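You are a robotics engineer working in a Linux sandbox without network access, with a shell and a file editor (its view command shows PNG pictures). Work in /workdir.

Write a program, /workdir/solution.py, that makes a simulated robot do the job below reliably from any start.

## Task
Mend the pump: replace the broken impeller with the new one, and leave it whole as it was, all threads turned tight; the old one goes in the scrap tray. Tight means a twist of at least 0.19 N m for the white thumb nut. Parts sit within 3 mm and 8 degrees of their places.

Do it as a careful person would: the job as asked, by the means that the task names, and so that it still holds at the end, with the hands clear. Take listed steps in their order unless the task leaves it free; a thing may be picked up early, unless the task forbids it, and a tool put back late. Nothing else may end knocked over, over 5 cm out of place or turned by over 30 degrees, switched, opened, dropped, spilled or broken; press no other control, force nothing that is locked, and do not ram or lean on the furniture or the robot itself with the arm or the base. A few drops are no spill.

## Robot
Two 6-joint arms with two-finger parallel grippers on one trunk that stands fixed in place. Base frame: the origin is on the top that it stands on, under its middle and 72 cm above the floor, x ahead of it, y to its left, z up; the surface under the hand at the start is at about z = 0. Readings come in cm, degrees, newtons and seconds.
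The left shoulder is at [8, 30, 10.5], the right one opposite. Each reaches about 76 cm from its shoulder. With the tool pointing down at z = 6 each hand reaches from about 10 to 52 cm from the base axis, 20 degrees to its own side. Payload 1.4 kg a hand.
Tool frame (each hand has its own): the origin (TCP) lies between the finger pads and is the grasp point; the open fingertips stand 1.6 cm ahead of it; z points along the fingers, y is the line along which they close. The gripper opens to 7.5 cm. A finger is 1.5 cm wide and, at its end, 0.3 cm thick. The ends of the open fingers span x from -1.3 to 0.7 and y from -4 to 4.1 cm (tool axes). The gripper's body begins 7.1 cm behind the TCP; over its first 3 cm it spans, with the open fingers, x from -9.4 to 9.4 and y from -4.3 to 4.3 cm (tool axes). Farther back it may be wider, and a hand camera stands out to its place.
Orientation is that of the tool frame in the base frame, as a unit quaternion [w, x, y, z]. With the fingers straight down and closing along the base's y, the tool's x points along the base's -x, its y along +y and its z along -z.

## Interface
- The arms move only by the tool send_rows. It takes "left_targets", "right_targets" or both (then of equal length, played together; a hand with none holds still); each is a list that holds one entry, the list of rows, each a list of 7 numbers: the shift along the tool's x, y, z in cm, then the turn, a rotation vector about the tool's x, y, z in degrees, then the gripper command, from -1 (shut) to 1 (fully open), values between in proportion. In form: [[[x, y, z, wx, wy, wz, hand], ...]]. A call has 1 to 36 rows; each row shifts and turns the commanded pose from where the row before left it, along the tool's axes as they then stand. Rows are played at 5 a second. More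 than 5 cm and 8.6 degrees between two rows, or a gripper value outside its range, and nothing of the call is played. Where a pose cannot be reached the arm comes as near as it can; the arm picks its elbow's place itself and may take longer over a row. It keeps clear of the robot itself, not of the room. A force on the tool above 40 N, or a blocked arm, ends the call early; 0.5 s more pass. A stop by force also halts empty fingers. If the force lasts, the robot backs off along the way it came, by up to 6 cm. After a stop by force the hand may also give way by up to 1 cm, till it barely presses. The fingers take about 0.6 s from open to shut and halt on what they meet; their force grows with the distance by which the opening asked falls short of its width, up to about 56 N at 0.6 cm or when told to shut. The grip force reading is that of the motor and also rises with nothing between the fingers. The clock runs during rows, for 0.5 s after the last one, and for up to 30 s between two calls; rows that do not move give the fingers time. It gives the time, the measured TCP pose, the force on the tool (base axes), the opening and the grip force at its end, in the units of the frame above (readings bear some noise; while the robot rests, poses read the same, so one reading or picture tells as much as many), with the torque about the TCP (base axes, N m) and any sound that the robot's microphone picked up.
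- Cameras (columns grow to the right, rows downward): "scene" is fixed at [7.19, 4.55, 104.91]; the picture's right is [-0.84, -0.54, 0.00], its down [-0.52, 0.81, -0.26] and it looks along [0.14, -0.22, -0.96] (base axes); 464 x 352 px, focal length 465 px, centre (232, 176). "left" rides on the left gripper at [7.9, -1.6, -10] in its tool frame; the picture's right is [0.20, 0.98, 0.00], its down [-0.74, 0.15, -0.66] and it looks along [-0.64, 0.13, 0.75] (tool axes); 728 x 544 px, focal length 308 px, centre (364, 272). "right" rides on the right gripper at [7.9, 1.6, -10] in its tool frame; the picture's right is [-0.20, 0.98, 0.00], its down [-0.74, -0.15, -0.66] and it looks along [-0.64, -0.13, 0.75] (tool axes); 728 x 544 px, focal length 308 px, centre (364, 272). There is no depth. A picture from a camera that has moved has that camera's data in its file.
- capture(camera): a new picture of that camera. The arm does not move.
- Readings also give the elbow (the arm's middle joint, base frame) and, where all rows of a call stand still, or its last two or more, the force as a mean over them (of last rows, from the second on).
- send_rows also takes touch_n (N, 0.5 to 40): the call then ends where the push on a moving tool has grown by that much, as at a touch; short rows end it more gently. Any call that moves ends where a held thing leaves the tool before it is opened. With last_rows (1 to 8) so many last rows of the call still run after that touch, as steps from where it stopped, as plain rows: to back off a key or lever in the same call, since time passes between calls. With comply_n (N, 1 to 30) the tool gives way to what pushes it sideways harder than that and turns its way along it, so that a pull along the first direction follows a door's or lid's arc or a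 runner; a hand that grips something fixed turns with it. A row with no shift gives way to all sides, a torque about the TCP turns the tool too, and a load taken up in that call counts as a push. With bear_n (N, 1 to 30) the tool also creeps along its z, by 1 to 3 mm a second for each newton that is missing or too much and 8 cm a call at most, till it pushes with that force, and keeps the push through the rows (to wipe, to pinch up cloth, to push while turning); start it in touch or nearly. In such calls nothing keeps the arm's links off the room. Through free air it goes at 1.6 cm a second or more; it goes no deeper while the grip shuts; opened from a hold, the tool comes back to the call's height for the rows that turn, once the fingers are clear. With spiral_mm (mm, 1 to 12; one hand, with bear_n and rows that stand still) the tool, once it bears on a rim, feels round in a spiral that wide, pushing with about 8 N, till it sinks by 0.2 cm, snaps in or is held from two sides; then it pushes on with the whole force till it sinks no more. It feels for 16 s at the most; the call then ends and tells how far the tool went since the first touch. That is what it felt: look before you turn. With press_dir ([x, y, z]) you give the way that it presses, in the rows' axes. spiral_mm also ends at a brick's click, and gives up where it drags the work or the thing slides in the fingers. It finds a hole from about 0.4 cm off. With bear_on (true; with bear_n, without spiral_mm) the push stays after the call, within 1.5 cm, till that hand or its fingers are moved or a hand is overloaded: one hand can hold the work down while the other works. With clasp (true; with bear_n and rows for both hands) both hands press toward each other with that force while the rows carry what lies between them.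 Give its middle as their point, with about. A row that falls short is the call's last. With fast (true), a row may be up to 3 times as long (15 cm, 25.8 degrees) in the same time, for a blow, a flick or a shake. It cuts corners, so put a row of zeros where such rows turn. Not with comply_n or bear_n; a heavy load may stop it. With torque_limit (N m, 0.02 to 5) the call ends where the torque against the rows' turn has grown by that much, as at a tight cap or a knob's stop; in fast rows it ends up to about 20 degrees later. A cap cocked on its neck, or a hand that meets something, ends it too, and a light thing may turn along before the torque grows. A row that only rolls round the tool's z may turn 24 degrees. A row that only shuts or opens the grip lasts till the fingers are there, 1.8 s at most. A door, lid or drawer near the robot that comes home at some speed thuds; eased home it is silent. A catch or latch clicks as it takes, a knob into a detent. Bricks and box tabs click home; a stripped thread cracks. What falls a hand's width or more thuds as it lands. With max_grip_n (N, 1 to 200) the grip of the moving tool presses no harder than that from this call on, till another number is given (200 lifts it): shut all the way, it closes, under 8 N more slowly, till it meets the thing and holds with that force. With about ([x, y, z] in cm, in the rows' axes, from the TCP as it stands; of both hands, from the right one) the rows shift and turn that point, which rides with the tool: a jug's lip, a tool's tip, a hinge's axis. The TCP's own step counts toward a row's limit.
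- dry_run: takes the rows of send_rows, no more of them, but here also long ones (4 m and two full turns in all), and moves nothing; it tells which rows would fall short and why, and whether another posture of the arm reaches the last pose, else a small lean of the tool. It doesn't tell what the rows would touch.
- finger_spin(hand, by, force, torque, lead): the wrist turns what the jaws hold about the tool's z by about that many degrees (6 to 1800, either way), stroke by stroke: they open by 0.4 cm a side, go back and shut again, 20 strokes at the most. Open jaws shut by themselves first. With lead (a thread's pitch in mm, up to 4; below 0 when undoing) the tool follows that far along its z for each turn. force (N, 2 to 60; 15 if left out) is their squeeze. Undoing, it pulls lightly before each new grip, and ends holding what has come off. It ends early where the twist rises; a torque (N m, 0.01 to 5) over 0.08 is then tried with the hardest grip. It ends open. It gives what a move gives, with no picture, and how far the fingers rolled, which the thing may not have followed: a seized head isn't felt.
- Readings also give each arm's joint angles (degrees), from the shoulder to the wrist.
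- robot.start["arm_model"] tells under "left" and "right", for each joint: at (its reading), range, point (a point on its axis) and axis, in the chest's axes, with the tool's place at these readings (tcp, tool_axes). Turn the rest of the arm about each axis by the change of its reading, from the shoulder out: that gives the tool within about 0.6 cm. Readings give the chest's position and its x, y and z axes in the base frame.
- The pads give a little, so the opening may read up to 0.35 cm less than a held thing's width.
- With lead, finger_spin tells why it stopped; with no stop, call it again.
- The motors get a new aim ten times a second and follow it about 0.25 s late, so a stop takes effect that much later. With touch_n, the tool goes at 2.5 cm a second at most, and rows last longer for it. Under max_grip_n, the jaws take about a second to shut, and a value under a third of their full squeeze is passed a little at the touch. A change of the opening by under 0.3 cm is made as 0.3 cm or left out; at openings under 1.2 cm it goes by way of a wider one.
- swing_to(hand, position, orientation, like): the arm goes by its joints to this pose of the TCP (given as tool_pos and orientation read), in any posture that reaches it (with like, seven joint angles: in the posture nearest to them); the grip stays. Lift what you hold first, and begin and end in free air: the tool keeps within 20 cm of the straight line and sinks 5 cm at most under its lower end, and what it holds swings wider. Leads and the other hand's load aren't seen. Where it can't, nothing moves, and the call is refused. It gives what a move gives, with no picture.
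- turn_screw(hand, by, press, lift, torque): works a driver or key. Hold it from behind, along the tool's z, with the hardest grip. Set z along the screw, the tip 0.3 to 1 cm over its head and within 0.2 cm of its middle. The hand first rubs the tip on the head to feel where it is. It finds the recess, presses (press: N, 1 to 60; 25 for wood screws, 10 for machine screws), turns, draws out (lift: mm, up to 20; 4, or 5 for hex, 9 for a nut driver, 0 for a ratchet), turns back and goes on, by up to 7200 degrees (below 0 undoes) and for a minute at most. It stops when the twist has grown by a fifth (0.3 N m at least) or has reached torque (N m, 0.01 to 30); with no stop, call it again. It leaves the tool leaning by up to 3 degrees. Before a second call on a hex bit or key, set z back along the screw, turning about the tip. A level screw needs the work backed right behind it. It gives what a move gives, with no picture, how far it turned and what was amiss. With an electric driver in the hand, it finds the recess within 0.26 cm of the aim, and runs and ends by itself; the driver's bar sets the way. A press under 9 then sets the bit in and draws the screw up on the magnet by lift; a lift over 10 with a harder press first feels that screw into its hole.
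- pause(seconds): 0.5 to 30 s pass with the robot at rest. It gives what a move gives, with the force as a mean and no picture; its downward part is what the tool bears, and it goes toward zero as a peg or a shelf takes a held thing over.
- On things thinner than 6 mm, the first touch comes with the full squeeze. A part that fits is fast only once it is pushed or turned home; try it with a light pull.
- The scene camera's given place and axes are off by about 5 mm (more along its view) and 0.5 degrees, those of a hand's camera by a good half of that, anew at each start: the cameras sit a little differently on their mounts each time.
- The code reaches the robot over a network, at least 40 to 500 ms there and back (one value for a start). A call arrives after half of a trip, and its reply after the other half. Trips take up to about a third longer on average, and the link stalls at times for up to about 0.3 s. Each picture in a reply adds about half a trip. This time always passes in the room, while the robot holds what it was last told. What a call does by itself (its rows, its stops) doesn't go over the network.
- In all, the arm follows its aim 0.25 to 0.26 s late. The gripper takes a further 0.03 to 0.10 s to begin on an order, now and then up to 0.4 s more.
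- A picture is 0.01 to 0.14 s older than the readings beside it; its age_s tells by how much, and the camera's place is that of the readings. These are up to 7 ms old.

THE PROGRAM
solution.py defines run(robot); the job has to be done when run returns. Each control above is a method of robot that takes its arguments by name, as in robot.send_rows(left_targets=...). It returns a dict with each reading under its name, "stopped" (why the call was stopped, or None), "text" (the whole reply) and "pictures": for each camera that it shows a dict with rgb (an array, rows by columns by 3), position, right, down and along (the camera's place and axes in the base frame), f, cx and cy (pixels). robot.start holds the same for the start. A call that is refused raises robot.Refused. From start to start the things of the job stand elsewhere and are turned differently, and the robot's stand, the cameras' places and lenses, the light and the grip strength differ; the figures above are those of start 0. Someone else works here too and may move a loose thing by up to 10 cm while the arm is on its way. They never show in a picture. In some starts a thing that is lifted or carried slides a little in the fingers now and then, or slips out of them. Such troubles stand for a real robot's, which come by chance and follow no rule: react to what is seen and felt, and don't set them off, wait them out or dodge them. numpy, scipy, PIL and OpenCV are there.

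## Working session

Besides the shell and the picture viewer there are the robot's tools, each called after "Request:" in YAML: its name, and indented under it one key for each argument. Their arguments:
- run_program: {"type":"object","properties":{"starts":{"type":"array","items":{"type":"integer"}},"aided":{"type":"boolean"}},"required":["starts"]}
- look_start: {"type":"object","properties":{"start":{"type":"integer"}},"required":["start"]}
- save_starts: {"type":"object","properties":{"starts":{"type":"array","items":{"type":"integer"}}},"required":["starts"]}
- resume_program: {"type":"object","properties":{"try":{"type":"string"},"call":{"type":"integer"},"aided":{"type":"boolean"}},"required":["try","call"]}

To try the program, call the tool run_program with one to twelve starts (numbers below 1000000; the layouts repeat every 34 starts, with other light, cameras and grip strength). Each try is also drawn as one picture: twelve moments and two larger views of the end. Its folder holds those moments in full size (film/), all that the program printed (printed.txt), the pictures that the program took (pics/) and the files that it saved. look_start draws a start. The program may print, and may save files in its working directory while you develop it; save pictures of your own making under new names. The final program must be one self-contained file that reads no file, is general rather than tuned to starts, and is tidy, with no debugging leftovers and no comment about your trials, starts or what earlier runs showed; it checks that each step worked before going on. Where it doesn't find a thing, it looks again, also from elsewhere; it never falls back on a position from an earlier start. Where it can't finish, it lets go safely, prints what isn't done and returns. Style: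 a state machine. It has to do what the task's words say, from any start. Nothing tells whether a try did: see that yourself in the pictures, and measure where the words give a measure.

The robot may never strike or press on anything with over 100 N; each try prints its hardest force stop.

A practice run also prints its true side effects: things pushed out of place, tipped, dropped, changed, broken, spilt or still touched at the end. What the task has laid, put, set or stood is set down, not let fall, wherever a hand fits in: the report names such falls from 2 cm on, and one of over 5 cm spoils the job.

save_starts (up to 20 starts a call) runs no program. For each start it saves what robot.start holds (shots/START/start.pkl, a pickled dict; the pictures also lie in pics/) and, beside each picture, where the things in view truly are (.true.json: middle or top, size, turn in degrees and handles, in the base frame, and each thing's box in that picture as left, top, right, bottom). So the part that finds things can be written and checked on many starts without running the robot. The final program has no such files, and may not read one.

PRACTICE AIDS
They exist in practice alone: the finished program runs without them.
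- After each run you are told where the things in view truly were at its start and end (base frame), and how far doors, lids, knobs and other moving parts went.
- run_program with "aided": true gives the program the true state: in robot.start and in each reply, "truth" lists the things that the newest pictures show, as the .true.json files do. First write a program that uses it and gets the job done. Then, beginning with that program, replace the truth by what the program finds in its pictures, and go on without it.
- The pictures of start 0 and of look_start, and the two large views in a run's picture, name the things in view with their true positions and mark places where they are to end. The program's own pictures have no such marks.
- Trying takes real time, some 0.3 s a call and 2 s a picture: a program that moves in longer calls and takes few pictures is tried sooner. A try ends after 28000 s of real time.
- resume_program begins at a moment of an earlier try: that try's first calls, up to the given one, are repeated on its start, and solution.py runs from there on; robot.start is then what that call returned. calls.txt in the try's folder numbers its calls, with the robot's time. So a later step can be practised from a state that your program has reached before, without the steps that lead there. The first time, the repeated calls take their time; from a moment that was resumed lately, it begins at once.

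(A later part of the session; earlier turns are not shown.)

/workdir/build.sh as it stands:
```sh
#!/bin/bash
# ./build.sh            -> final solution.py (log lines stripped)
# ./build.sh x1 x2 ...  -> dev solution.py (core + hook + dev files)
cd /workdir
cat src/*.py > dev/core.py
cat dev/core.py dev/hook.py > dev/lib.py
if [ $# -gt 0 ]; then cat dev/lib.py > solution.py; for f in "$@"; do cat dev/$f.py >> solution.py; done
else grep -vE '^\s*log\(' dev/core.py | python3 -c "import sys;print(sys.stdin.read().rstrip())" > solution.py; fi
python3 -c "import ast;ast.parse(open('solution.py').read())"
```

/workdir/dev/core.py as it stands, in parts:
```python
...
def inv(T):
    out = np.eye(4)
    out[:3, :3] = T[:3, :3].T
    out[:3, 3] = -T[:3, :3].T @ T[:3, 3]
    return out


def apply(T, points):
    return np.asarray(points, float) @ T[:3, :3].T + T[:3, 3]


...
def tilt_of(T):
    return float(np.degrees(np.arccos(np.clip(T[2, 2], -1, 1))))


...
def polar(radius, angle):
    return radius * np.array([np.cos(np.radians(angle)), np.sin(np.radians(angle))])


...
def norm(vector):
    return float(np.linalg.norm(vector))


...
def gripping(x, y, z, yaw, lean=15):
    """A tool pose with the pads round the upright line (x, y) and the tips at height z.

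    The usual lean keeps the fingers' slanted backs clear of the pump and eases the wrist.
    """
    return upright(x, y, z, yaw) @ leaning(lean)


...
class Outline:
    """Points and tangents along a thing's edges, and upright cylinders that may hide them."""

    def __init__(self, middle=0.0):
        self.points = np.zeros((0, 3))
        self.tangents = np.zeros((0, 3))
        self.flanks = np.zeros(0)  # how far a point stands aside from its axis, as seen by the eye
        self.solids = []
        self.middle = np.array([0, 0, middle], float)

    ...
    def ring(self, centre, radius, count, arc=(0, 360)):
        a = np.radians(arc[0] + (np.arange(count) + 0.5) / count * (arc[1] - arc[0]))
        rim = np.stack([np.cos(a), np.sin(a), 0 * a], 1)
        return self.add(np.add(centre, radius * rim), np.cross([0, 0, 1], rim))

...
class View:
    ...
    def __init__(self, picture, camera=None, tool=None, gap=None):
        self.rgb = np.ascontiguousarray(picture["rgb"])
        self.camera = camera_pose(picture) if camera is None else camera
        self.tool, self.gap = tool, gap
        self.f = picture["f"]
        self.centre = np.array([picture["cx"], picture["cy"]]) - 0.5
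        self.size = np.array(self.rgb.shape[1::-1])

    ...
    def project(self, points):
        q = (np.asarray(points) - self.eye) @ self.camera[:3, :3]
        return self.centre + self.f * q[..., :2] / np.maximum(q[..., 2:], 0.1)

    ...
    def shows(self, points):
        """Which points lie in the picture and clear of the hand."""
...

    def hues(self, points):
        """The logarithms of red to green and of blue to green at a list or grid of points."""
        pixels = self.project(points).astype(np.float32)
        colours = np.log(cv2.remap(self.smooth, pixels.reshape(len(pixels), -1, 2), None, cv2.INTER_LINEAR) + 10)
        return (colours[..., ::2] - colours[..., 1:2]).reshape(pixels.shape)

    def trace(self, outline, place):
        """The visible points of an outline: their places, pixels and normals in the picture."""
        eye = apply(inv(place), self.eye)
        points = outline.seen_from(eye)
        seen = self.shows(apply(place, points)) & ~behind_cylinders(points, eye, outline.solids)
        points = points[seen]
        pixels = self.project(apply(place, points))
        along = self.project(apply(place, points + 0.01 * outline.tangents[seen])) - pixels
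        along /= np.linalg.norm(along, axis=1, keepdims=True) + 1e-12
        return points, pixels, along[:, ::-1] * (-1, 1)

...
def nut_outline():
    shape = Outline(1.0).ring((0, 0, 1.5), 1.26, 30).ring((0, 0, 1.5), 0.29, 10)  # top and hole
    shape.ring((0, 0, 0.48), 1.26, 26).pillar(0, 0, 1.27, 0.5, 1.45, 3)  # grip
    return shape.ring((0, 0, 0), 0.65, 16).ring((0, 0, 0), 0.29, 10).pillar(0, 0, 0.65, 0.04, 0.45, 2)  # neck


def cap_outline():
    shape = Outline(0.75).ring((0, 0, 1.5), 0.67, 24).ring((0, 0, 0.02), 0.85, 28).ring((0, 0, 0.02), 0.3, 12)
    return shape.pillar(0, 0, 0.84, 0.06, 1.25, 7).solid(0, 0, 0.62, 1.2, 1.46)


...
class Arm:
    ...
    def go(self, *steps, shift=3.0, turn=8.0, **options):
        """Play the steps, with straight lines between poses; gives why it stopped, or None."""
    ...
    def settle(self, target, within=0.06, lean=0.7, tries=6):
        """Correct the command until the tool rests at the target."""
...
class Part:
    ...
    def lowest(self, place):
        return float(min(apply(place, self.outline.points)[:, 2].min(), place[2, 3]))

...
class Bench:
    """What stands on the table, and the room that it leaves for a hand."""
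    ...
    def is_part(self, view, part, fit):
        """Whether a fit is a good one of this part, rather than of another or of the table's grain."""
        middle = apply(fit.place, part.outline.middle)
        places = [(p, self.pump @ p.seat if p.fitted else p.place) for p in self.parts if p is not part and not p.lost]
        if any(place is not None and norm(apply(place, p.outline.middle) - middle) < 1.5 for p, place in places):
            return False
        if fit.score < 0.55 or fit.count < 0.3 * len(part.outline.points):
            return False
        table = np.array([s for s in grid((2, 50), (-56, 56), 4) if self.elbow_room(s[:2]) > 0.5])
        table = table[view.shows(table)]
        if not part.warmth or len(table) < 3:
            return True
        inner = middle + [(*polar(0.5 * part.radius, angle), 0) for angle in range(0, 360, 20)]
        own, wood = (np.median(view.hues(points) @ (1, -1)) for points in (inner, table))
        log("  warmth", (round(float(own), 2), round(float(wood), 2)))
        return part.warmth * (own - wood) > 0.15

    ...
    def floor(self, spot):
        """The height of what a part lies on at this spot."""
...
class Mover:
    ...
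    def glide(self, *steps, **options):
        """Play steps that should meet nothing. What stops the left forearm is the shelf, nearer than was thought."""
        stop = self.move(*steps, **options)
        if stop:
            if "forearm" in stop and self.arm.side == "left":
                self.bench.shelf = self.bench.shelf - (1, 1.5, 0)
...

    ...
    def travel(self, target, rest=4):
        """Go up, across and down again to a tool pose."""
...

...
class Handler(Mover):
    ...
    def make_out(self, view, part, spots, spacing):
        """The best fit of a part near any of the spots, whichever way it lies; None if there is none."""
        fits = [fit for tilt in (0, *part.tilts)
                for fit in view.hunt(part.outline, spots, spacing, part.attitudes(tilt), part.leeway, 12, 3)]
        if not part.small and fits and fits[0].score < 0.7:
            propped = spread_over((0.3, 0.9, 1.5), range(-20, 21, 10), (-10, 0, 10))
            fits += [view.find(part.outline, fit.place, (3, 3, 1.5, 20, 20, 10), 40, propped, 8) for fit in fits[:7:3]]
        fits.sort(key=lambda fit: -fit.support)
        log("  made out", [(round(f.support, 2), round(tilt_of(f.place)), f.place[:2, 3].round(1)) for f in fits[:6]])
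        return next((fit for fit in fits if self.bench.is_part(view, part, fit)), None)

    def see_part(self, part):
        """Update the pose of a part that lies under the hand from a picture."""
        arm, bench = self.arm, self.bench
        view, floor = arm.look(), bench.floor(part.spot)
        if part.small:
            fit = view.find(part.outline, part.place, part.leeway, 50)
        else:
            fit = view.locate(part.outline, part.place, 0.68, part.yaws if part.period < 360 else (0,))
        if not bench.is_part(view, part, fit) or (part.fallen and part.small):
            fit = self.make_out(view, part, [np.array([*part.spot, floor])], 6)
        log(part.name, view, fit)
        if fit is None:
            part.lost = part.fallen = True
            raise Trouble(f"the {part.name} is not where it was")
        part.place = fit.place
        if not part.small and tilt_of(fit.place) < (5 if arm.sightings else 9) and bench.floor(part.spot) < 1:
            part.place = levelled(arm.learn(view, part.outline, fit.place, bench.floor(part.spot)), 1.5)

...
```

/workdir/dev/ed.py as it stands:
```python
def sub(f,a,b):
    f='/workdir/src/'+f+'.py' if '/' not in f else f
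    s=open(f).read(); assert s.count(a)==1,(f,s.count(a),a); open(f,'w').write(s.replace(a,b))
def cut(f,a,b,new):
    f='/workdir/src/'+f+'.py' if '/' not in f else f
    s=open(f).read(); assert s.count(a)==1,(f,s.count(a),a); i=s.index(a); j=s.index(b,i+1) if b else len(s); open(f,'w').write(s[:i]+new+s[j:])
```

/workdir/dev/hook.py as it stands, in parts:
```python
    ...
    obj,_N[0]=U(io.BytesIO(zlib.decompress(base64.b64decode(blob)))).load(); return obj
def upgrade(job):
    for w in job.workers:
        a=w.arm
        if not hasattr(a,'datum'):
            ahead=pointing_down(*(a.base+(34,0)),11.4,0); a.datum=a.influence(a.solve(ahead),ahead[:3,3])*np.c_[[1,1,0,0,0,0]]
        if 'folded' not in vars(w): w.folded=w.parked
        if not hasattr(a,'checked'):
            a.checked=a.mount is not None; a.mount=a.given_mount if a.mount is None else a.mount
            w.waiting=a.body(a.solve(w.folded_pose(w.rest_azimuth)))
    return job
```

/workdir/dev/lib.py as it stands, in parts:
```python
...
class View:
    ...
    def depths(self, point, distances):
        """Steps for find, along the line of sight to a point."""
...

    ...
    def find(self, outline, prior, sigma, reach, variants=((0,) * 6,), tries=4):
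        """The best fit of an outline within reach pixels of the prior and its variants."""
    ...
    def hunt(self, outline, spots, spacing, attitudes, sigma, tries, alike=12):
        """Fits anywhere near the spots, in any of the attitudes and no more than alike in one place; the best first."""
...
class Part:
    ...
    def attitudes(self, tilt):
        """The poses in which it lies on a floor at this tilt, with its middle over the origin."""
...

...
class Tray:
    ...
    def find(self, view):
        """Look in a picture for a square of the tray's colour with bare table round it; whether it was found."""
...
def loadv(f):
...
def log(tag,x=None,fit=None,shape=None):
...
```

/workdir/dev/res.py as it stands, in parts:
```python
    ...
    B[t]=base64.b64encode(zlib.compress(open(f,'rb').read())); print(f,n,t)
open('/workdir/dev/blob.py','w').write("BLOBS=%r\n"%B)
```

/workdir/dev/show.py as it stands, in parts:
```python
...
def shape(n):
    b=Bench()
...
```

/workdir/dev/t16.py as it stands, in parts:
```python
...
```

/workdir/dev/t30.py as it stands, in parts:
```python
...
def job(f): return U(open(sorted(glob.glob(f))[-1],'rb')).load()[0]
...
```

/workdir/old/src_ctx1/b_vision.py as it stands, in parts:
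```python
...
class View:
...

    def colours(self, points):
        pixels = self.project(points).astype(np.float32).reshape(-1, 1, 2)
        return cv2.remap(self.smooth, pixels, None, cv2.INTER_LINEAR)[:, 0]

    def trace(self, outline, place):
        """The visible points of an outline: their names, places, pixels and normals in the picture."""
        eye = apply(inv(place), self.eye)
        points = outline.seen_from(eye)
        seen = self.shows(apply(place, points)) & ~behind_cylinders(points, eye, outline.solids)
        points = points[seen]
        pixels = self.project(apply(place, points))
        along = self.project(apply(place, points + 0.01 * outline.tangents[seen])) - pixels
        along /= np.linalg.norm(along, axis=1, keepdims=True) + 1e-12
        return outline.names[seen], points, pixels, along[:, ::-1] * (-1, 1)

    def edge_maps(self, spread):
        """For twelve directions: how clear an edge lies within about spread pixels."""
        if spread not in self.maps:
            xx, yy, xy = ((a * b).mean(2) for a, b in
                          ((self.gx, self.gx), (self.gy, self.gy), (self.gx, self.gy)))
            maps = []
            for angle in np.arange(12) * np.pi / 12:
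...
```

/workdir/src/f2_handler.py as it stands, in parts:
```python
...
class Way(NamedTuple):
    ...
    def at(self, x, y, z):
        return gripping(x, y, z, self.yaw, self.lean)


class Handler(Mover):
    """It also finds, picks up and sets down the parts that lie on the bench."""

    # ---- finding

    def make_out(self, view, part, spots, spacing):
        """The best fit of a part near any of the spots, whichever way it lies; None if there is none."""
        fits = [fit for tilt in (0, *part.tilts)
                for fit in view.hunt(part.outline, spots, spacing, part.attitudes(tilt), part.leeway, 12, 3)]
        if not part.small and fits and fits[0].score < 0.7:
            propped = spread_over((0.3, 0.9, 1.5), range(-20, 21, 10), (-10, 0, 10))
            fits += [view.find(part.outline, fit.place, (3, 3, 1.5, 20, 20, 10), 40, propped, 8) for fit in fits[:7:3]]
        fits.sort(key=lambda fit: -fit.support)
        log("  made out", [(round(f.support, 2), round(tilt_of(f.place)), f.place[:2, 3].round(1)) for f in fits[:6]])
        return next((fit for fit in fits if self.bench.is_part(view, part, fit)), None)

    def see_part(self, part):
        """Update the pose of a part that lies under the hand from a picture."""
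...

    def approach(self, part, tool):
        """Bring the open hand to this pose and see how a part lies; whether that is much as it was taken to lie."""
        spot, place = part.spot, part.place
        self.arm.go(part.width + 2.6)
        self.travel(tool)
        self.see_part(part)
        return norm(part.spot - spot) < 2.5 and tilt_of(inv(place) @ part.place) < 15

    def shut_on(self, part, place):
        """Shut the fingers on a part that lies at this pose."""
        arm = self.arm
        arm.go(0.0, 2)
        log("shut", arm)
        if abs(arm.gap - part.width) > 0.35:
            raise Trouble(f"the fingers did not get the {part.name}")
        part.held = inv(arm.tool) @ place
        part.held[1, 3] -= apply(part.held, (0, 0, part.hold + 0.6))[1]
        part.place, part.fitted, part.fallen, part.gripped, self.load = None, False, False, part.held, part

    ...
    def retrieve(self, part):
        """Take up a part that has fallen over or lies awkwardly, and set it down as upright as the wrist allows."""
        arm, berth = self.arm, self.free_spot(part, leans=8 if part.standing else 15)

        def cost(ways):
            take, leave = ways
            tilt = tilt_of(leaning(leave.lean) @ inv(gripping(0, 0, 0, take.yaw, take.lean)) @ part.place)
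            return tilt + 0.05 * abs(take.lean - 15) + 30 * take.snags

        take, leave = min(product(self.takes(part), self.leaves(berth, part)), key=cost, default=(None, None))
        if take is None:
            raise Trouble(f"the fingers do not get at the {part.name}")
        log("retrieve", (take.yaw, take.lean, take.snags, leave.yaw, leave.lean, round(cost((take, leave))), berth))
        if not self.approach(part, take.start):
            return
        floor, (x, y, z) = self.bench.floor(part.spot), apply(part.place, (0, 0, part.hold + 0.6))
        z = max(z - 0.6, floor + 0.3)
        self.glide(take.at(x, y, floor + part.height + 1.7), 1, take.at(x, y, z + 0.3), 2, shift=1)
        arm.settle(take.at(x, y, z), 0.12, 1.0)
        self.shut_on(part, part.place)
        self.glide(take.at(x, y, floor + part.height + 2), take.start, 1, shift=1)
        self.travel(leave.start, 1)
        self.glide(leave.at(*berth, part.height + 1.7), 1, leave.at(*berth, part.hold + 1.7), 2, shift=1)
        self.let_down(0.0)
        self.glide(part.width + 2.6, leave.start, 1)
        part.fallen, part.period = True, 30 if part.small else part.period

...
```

View /tmp/m.png

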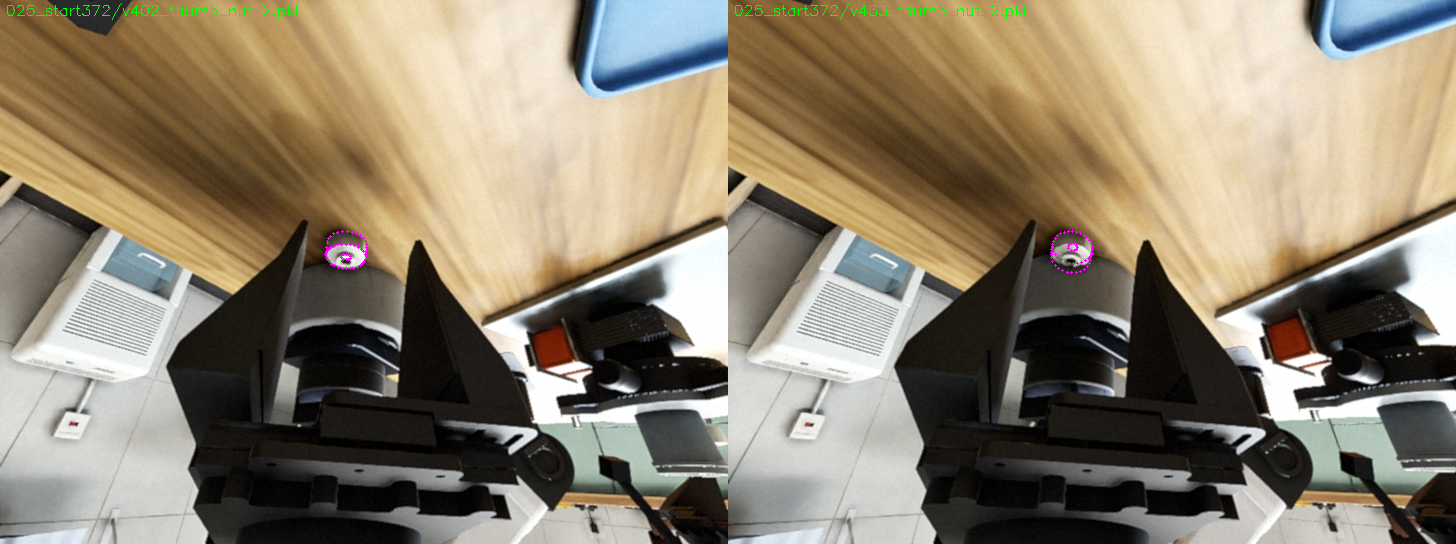

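```bash
cd /workdir; cat > /tmp/e11.py <<'EOF'
import sys; sys.path.insert(0,'/workdir/dev')
from ed import *
sub('b_vision','''    def __init__(self, middle=0.0):
''','''    def __init__(self, middle=0.0, mouths=()):
        self.mouths = mouths  # the heights at which a hole along its axis opens
''')
cut('b_vision','    def hues(self','    def trace(','''    def colours(self, points):
        """The logarithms of red, green and blue at a list or grid of points."""
        pixels = self.project(points).astype(np.float32)
        colours = cv2.remap(self.smooth, pixels.reshape(len(pixels), -1, 2), None, cv2.INTER_LINEAR)
        return np.log(colours + 10).reshape(*pixels.shape[:-1], 3)

    def hues(self, points):
        """Those of red to green and of blue to green."""
        return self.colours(points) @ [(1, 0), (-1, -1), (0, 1)]

    def filled(self, outline, place):
        """How bright the mouth of a thing's hole is against its rim: near 0 if the hole is there, 0.5 if none shows."""
        eye = apply(inv(place), self.eye) - outline.middle
        for z in outline.mouths:
            if eye[2] * np.sign(z - outline.middle[2]) > 0.3 * norm(eye):
                rings = (apply(place, [(*polar(radius, a), z) for a in range(0, 360, 30)]) for radius in (0.1, 0.48))
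                hole, rim = (np.median(self.colours(ring).mean(1)) for ring in rings)
                return min(float(np.exp(hole - rim)), 1.2)
        return 0.5

''')
sub('c_shapes','Outline(1.0).ring((0, 0, 1.5), 1.26, 30)','Outline(1.0, (0, 1.5)).ring((0, 0, 1.5), 1.26, 30)')
sub('c_shapes','shape = Outline(0.75).ring((0, 0, 1.5), 0.67, 24).ring((0, 0, 0.02), 0.85, 28).ring((0, 0, 0.02), 0.3, 12)','shape = Outline(0.75, (0,)).ring((0, 0, 1.5), 0.67, 24).ring((0, 0, 0.02), 0.85, 28).ring((0, 0, 0.02), 0.3, 12)')
sub('f2_handler','fits.sort(key=lambda fit: -fit.support)','fits.sort(key=lambda fit: 0.25 * view.filled(part.outline, fit.place) - fit.support)')
sub('f2_handler','[(round(f.support, 2), round(tilt_of(f.place))','[(round(f.support, 2), round(view.filled(part.outline, f.place), 2), round(tilt_of(f.place))')
sub('e_bench','''        if fit.score < 0.55 or fit.count < 0.3 * len(part.outline.points):
''','''        if fit.score < 0.55 or fit.count < 0.3 * len(part.outline.points) or view.filled(part.outline, fit.place) > 0.8:
''')
sub('e_bench','return part.warmth * (own - wood) > 0.15','return part.warmth * (own - wood) > 0.11')
cut('f2_handler','''        floor, (x, y, z) = self.bench.floor(part.spot), apply''','''        self.travel(leave.start, 1)''','''        self.glide(take.round(part, part.height + 1.4), 1, take.round(part, 0.6), 3, shift=1)
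        if not self.lies_as_thought(part):
            self.glide(take.round(part, part.height + 1.4), take.start, 1, shift=1)
            return
        arm.settle(take.round(part), 0.12, 1.0)
        clear = take.round(part, part.height + 1.7)
        self.shut_on(part, part.place)
        self.glide(clear, take.start, 1, shift=1)
''')
sub('f2_handler','''        return gripping(x, y, z, self.yaw, self.lean)
''','''        return gripping(x, y, z, self.yaw, self.lean)

    def round(self, part, lift=0.0):
        """The tool pose with the fingers round a part, however it lies, or this far over that."""
        x, y, z = apply(part.place, (0, 0, part.hold + 0.6))
        return self.at(x, y, max(z - 0.6, part.lowest(part.place) + 0.3) + lift)
''')
cut('f2_handler','''    def approach(self, part, tool):''','''    def shut_on(''','''    def lies_as_thought(self, part):
        """See how a part lies; whether that is much as it was taken to lie."""
        spot, place = part.spot, part.place
        self.see_part(part)
        return norm(part.spot - spot) < 2.5 and tilt_of(inv(place) @ part.place) < 15

    def approach(self, part, tool):
        self.arm.go(part.width + 2.6)
        self.travel(tool)
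        return self.lies_as_thought(part)

''')
EOF
python3 /tmp/e11.py; sed -i 's/take\.round(/take.about(/g; s/def round(self, part, lift/def about(self, part, lift/' src/f2_handler.py; ./build.sh xa; cat > dev/t47.py <<'EOF'
from t30 import *
lib.log=lambda *a:None
for d in sorted(glob.glob(sys.argv[1])):
    J=job(d+'/state_*.pk'); b=J.bench; B=Bench(); B.pump,B.leaflet,B.scrap.place,B.spares.place=b.pump,b.leaflet,b.scrap.place,b.spares.place
    o=''
    for f in sorted(glob.glob(d+'/v*thumb_nut_?.pkl')+glob.glob(d+'/v*_cap.pkl'))[::int(sys.argv[2])]:
        v,D=loadv(f); P=B.cap if 'cap' in f else B.nuts[0]
        if D['P'] is None: continue
        P.place=D['P']; h=Handler.__new__(Handler); h.bench=B
        ft=h.make_out(v,P,[np.array([*P.spot,0])],6); P.place=None
        o+=f" {P.name[0]}{f.split('/')[-1][1:4]}:"+(f"{tilt_of(ft.place):.0f}/{v.filled(P.outline,ft.place):.1f}" if ft else 'NONE')
    print(d[-12:],o,flush=True)
EOF
python3 dev/t47.py 'runs/02[45]_start*' 1; python3 dev/t47.py 'runs/022_start*' 3
```

```text
024_start372  t399:180/0.4 t402:180/0.1 t405:180/0.3 t439:180/0.2 t442:180/0.1 t445:180/0.2
025_start372  t399:180/0.5 t402:180/0.3 t420:180/0.2 t430:180/0.4 t433:180/0.2
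022_start340  t046:0/0.2 c172:0/0.5 c266:0/0.5 t337:0/0.2 t406:0/0.1 t468:0/0.2 t485:0/0.3 t555:0/0.3 t573:0/0.3 t591:0/0.3
022_start342  t047:0/0.1 c188:0/0.5
022_start343  t074:0/0.1 c184:0/0.5 t286:0/0.1 t345:0/0.2 t412:0/0.2
022_start344  t072:0/0.4 c200:0/0.5
022_start348  t053:0/0.2 c182:0/0.5 t269:0/0.2 t332:0/0.1
022_start349 
022_start353  t080:0/0.3 c191:0/0.5 c250:0/0.5 c267:0/0.5 c303:0/0.5 c320:0/0.5 c362:0/0.5 c379:0/0.5 c401:0/0.5
022_start357  t051:0/0.2 c171:0/0.5 t258:0/0.2 t319:0/0.2
022_start361  t049:0/0.1 c182:90/0.5 t345:0/0.2 t446:0/0.4
022_start372  t074:0/0.4 c190:90/0.5 t302:0/0.3 t381:0/0.3
022_start373  t051:0/0.1 c208:0/0.5 t375:0/0.2
/022_start60  t049:0/0.1 c285:0/0.5
```

```bash
cd /workdir; cat > dev/t48.py <<'EOF'
from lib import *
import glob
F=sorted(glob.glob('runs/022_start*/v*_cap.pkl'))[::2]+sorted(glob.glob('runs/019*/v*_cap.pkl'))
P=Bench().cap; T=[]
for f in F:
    v,d=loadv(f)
    if d['P'] is None: continue
    P.place=d['P']; o=''
    for tilt in (0,180,90):
        fits=v.hunt(P.outline,[np.array([*P.spot,0])],6,P.attitudes(tilt),P.leeway,12,3)
        if not fits: continue
        a=fits[0]
        b=v.find(P.outline,a.place,(.5,.5,.5,.3,.3,10),6,v.depths(apply(a.place,P.outline.middle),np.arange(-.9,1,.3)))
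        o+=f' | {tilt}: {a.support:.2f} n{a.count} -> {b.support:.2f} dz{(b.place-a.place)[2,3]:.1f} f{v.filled(P.outline,b.place):.2f}'
    print(f[5:22],round(tilt_of(d['P'])),o)
EOF
python3 dev/t48.py
```

```text
022_start340/v172 0  | 0: 0.58 n54 -> 0.70 dz0.3 f0.50 | 180: 0.35 n61 -> 0.39 dz0.2 f1.00 | 90: 0.48 n55 -> 0.49 dz0.1 f0.50
022_start340/v219 0  | 0: 0.69 n55 -> 0.68 dz0.0 f0.50 | 180: 0.40 n63 -> 0.41 dz-0.1 f0.98 | 90: 0.47 n55 -> 0.54 dz-0.2 f0.50
022_start340/v269 0  | 0: 0.71 n55 -> 0.72 dz0.0 f0.50 | 180: 0.38 n61 -> 0.40 dz-0.1 f0.97 | 90: 0.44 n69 -> 0.45 dz0.0 f0.50
022_start342/v188 0  | 0: 0.57 n54 -> 0.60 dz0.2 f0.50 | 180: 0.40 n61 -> 0.41 dz0.2 f0.97 | 90: 0.44 n54 -> 0.51 dz0.0 f0.50
022_start343/v225 0  | 0: 0.62 n54 -> 0.66 dz0.1 f0.50 | 180: 0.45 n61 -> 0.45 dz-0.1 f0.98 | 90: 0.52 n55 -> 0.54 dz-0.0 f0.50
022_start344/v200 0  | 0: 0.57 n54 -> 0.57 dz0.0 f0.50 | 180: 0.30 n62 -> 0.36 dz0.0 f0.92 | 90: 0.42 n54 -> 0.45 dz-0.1 f0.50
022_start348/v223 0  | 0: 0.60 n54 -> 0.62 dz-0.1 f0.50 | 180: 0.31 n60 -> 0.36 dz-0.3 f0.96 | 90: 0.39 n54 -> 0.43 dz-0.1 f0.50
022_start353/v191 0  | 0: 0.46 n54 -> 0.65 dz0.4 f0.50 | 180: 0.35 n62 -> 0.46 dz0.3 f1.02 | 90: 0.40 n55 -> 0.51 dz0.3 f0.50
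022_start353/v237 0  | 0: 0.68 n54 -> 0.68 dz-0.0 f0.50 | 180: 0.42 n62 -> 0.43 dz-0.1 f0.98 | 90: 0.44 n55 -> 0.50 dz-0.2 f0.50
022_start353/v253 0  | 0: 0.65 n54 -> 0.66 dz0.1 f0.50 | 180: 0.46 n61 -> 0.46 dz-0.1 f1.00 | 90: 0.51 n55 -> 0.54 dz-0.1 f0.50
022_start353/v267 0  | 0: 0.66 n54 -> 0.68 dz0.1 f0.50 | 180: 0.49 n61 -> 0.49 dz-0.0 f0.96 | 90: 0.52 n55 -> 0.52 dz-0.0 f0.50
022_start353/v272 0  | 0: 0.66 n54 -> 0.67 dz-0.0 f0.50 | 180: 0.41 n63 -> 0.45 dz-0.2 f1.01 | 90: 0.49 n54 -> 0.51 dz-0.1 f0.50
022_start353/v306 0  | 0: 0.67 n54 -> 0.67 dz0.1 f0.50 | 180: 0.47 n61 -> 0.48 dz-0.0 f1.01 | 90: 0.52 n54 -> 0.54 dz-0.1 f0.50
022_start353/v320 0  | 0: 0.64 n54 -> 0.69 dz0.2 f0.50 | 180: 0.49 n62 -> 0.50 dz0.1 f0.99 | 90: 0.52 n55 -> 0.53 dz0.0 f0.50
022_start353/v325 0  | 0: 0.65 n54 -> 0.64 dz-0.0 f0.50 | 180: 0.41 n63 -> 0.44 dz-0.2 f0.99 | 90: 0.53 n54 -> 0.54 dz-0.1 f0.50
022_start353/v365 0  | 0: 0.61 n54 -> 0.63 dz0.1 f0.50 | 180: 0.51 n61 -> 0.50 dz0.0 f1.00 | 90: 0.53 n55 -> 0.55 dz-0.1 f0.50
022_start353/v379 0  | 0: 0.63 n54 -> 0.67 dz0.2 f0.50 | 180: 0.49 n61 -> 0.50 dz0.1 f1.00 | 90: 0.55 n55 -> 0.56 dz-0.0 f0.50
022_start353/v384 0  | 0: 0.65 n54 -> 0.66 dz-0.1 f0.50 | 180: 0.39 n63 -> 0.44 dz-0.1 f0.99 | 90: 0.47 n54 -> 0.52 dz-0.2 f0.50
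022_start357/v171 0  | 0: 0.47 n54 -> 0.61 dz0.3 f0.50 | 180: 0.34 n62 -> 0.37 dz0.1 f0.99 | 90: 0.43 n55 -> 0.43 dz0.1 f0.50
022_start357/v215 0  | 0: 0.53 n54 -> 0.60 dz0.2 f0.50 | 180: 0.37 n62 -> 0.38 dz0.1 f0.90 | 90: 0.44 n55 -> 0.44 dz0.0 f0.50
022_start361/v250 0  | 0: 0.50 n55 -> 0.63 dz0.3 f0.50 | 180: 0.42 n61 -> 0.47 dz0.2 f0.98 | 90: 0.55 n55 -> 0.56 dz0.1 f0.50
022_start372/v190 0  | 0: 0.49 n55 -> 0.64 dz0.3 f0.50 | 180: 0.38 n61 -> 0.44 dz0.2 f1.01 | 90: 0.55 n54 -> 0.55 dz0.0 f0.50
022_start372/v240 0  | 0: 0.59 n55 -> 0.60 dz0.0 f0.50 | 180: 0.41 n62 -> 0.41 dz0.0 f1.04 | 90: 0.43 n61 -> 0.44 dz-0.1 f1.06
022_start373/v262 0  | 0: 0.51 n54 -> 0.53 dz0.0 f0.50 | 180: 0.41 n61 -> 0.42 dz0.0 f1.00 | 90: 0.44 n54 -> 0.45 dz-0.2 f0.50
022_start60/v285_ 0  | 0: 0.55 n54 -> 0.69 dz0.4 f0.50 | 180: 0.37 n61 -> 0.43 dz0.2 f1.00 | 90: 0.53 n55 -> 0.55 dz0.1 f0.50
019_start7/v204_c 0  | 0: 0.60 n54 -> 0.60 dz-0.0 f0.50 | 180: 0.39 n61 -> 0.40 dz-0.0 f1.01 | 90: 0.53 n54 -> 0.59 dz-0.2 f0.50
019_start7/v220_c 90  | 0: 0.23 n54 -> 0.32 dz-0.2 f0.50 | 180: 0.27 n61 -> 0.27 dz0.0 f0.96 | 90: 0.55 n55 -> 0.56 dz0.0 f0.50
019_start7/v222_c 90  | 0: 0.40 n54 -> 0.41 dz0.1 f0.50 | 180: 0.32 n61 -> 0.34 dz0.1 f1.08 | 90: 0.77 n54 -> 0.77 dz0.1 f0.50
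019_start7/v234_c 0  | 0: 0.58 n54 -> 0.59 dz-0.0 f0.50 | 180: 0.32 n61 -> 0.34 dz-0.1 f1.01 | 90: 0.40 n55 -> 0.48 dz-0.2 f0.50
019_start7/v236_c 0  | 0: 0.55 n55 -> 0.60 dz-0.1 f0.50 | 180: 0.31 n63 -> 0.33 dz-0.1 f1.01 | 90: 0.41 n55 -> 0.51 dz-0.2 f0.50
019_start7/v246_c 0  | 0: 0.58 n55 -> 0.59 dz-0.1 f0.50 | 180: 0.34 n61 -> 0.36 dz-0.1 f1.01 | 90: 0.41 n63 -> 0.42 dz-0.0 f1.05
019_start7/v256_c 0  | 0: 0.57 n54 -> 0.57 dz-0.0 f0.50 | 180: 0.34 n61 -> 0.36 dz-0.1 f1.00 | 90: 0.42 n63 -> 0.40 dz-0.1 f1.05
019_start7/v271_c 90  | 0: 0.29 n54 -> 0.35 dz-0.2 f0.50 | 180: 0.18 n62 -> 0.24 dz-0.1 f0.96 | 90: 0.52 n55 -> 0.53 dz0.1 f0.50
019_start7/v273_c 90  | 0: 0.31 n54 -> 0.44 dz-0.3 f0.50 | 180: 0.22 n62 -> 0.25 dz0.1 f0.87 | 90: 0.58 n55 -> 0.59 dz0.1 f0.50
019_start7/v289_c 180  | 0: 0.35 n54 -> 0.37 dz-0.2 f0.50 | 180: 0.56 n61 -> 0.57 dz-0.1 f0.17 | 90: 0.47 n54 -> 0.50 dz-0.1 f0.50
019_start7/v291_c 180  | 0: 0.29 n54 -> 0.32 dz-0.3 f0.50 | 180: 0.66 n61 -> 0.69 dz-0.1 f0.12 | 90: 0.49 n69 -> 0.49 dz0.1 f0.50
019_start7/v304_c 90  | 0: 0.29 n54 -> 0.32 dz0.0 f0.50 | 180: 0.24 n60 -> 0.25 dz0.1 f1.20 | 90: 0.54 n60 -> 0.57 dz-0.1 f0.50
019_start7/v306_c 90  | 0: 0.29 n55 -> 0.38 dz-0.2 f0.50 | 180: 0.21 n61 -> 0.24 dz-0.1 f0.85 | 90: 0.43 n69 -> 0.56 dz-0.4 f0.50
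019_start7/v308_c 90  | 0: 0.43 n54 -> 0.47 dz0.1 f0.50 | 180: 0.38 n61 -> 0.40 dz0.1 f0.91 | 90: 0.71 n54 -> 0.72 dz-0.1 f0.50
```

```bash
cd /workdir; cat > /tmp/e12.py <<'EOF'
import sys; sys.path.insert(0,'/workdir/dev')
from ed import *
sub('f2_handler','''        if not part.small and fits and fits[0].score < 0.7:
''','''        if part.small:
            fits = [view.find(part.outline, fit.place, (0.5, 0.5, 0.5, 0.3, 0.3, 10), 6,
                              view.depths(apply(fit.place, part.outline.middle), np.linspace(-0.6, 0.6, 5)))
                    for fit in fits if fit.support > 0.3]
        elif fits and fits[0].score < 0.7:
''')
sub('/workdir/dev/hook.py','''def upgrade(job):
''','''def upgrade(job):
    for w in job.workers: w.arm.robot.start['pictures'].setdefault(w.arm.side,next(iter(w.arm.robot.start['pictures'].values()),None))
''')
EOF
python3 /tmp/e12.py; ./build.sh xa; time python3 dev/t47.py 'runs/02[45]_start*' 2;  python3 dev/t47.py 'runs/022_start3[67]*' 3; python3 dev/t47.py 'runs/019_start*' 1; python3 dev/mock.py 5 | cut -c1-150
```

```text
024_start372  t399:180/0.5 t405:180/0.4 t442:180/0.1
025_start372  t399:180/0.5 t420:180/0.2 t433:180/0.2
022_start361  t049:0/0.2 c182:0/0.5 t345:0/0.2 t446:0/0.4
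022_start372  t074:0/0.4 c190:0/0.5 t302:0/0.3 t381:0/0.3
022_start373  t051:0/0.1 c208:0/0.5 t375:0/0.2
s/019_start7  t188:0/0.3 t201:0/0.2 c204:0/0.5 c220:90/0.5 c222:90/0.5 c234:0/0.5 c236:0/0.5 c246:0/0.5 t249:0/0.1 c256:0/0.5 c271:90/0.5 c273:90/0.5 c289:180/0.2 c291:180/0.1 c304:90/0.5 c306:90/0.5 c308:90/0.5
5 sim 1088s calls 437 cpu 21s apart 2.6 shelf 2.1 The pump is mended. |  [] ['use', 'park', 'stand_by', 'glide', '(30.09 24.14 14.50 | 0.5 0.2 -0.3)',
real	0m5.535s
user	0m5.530s
sys	0m0.145s
```

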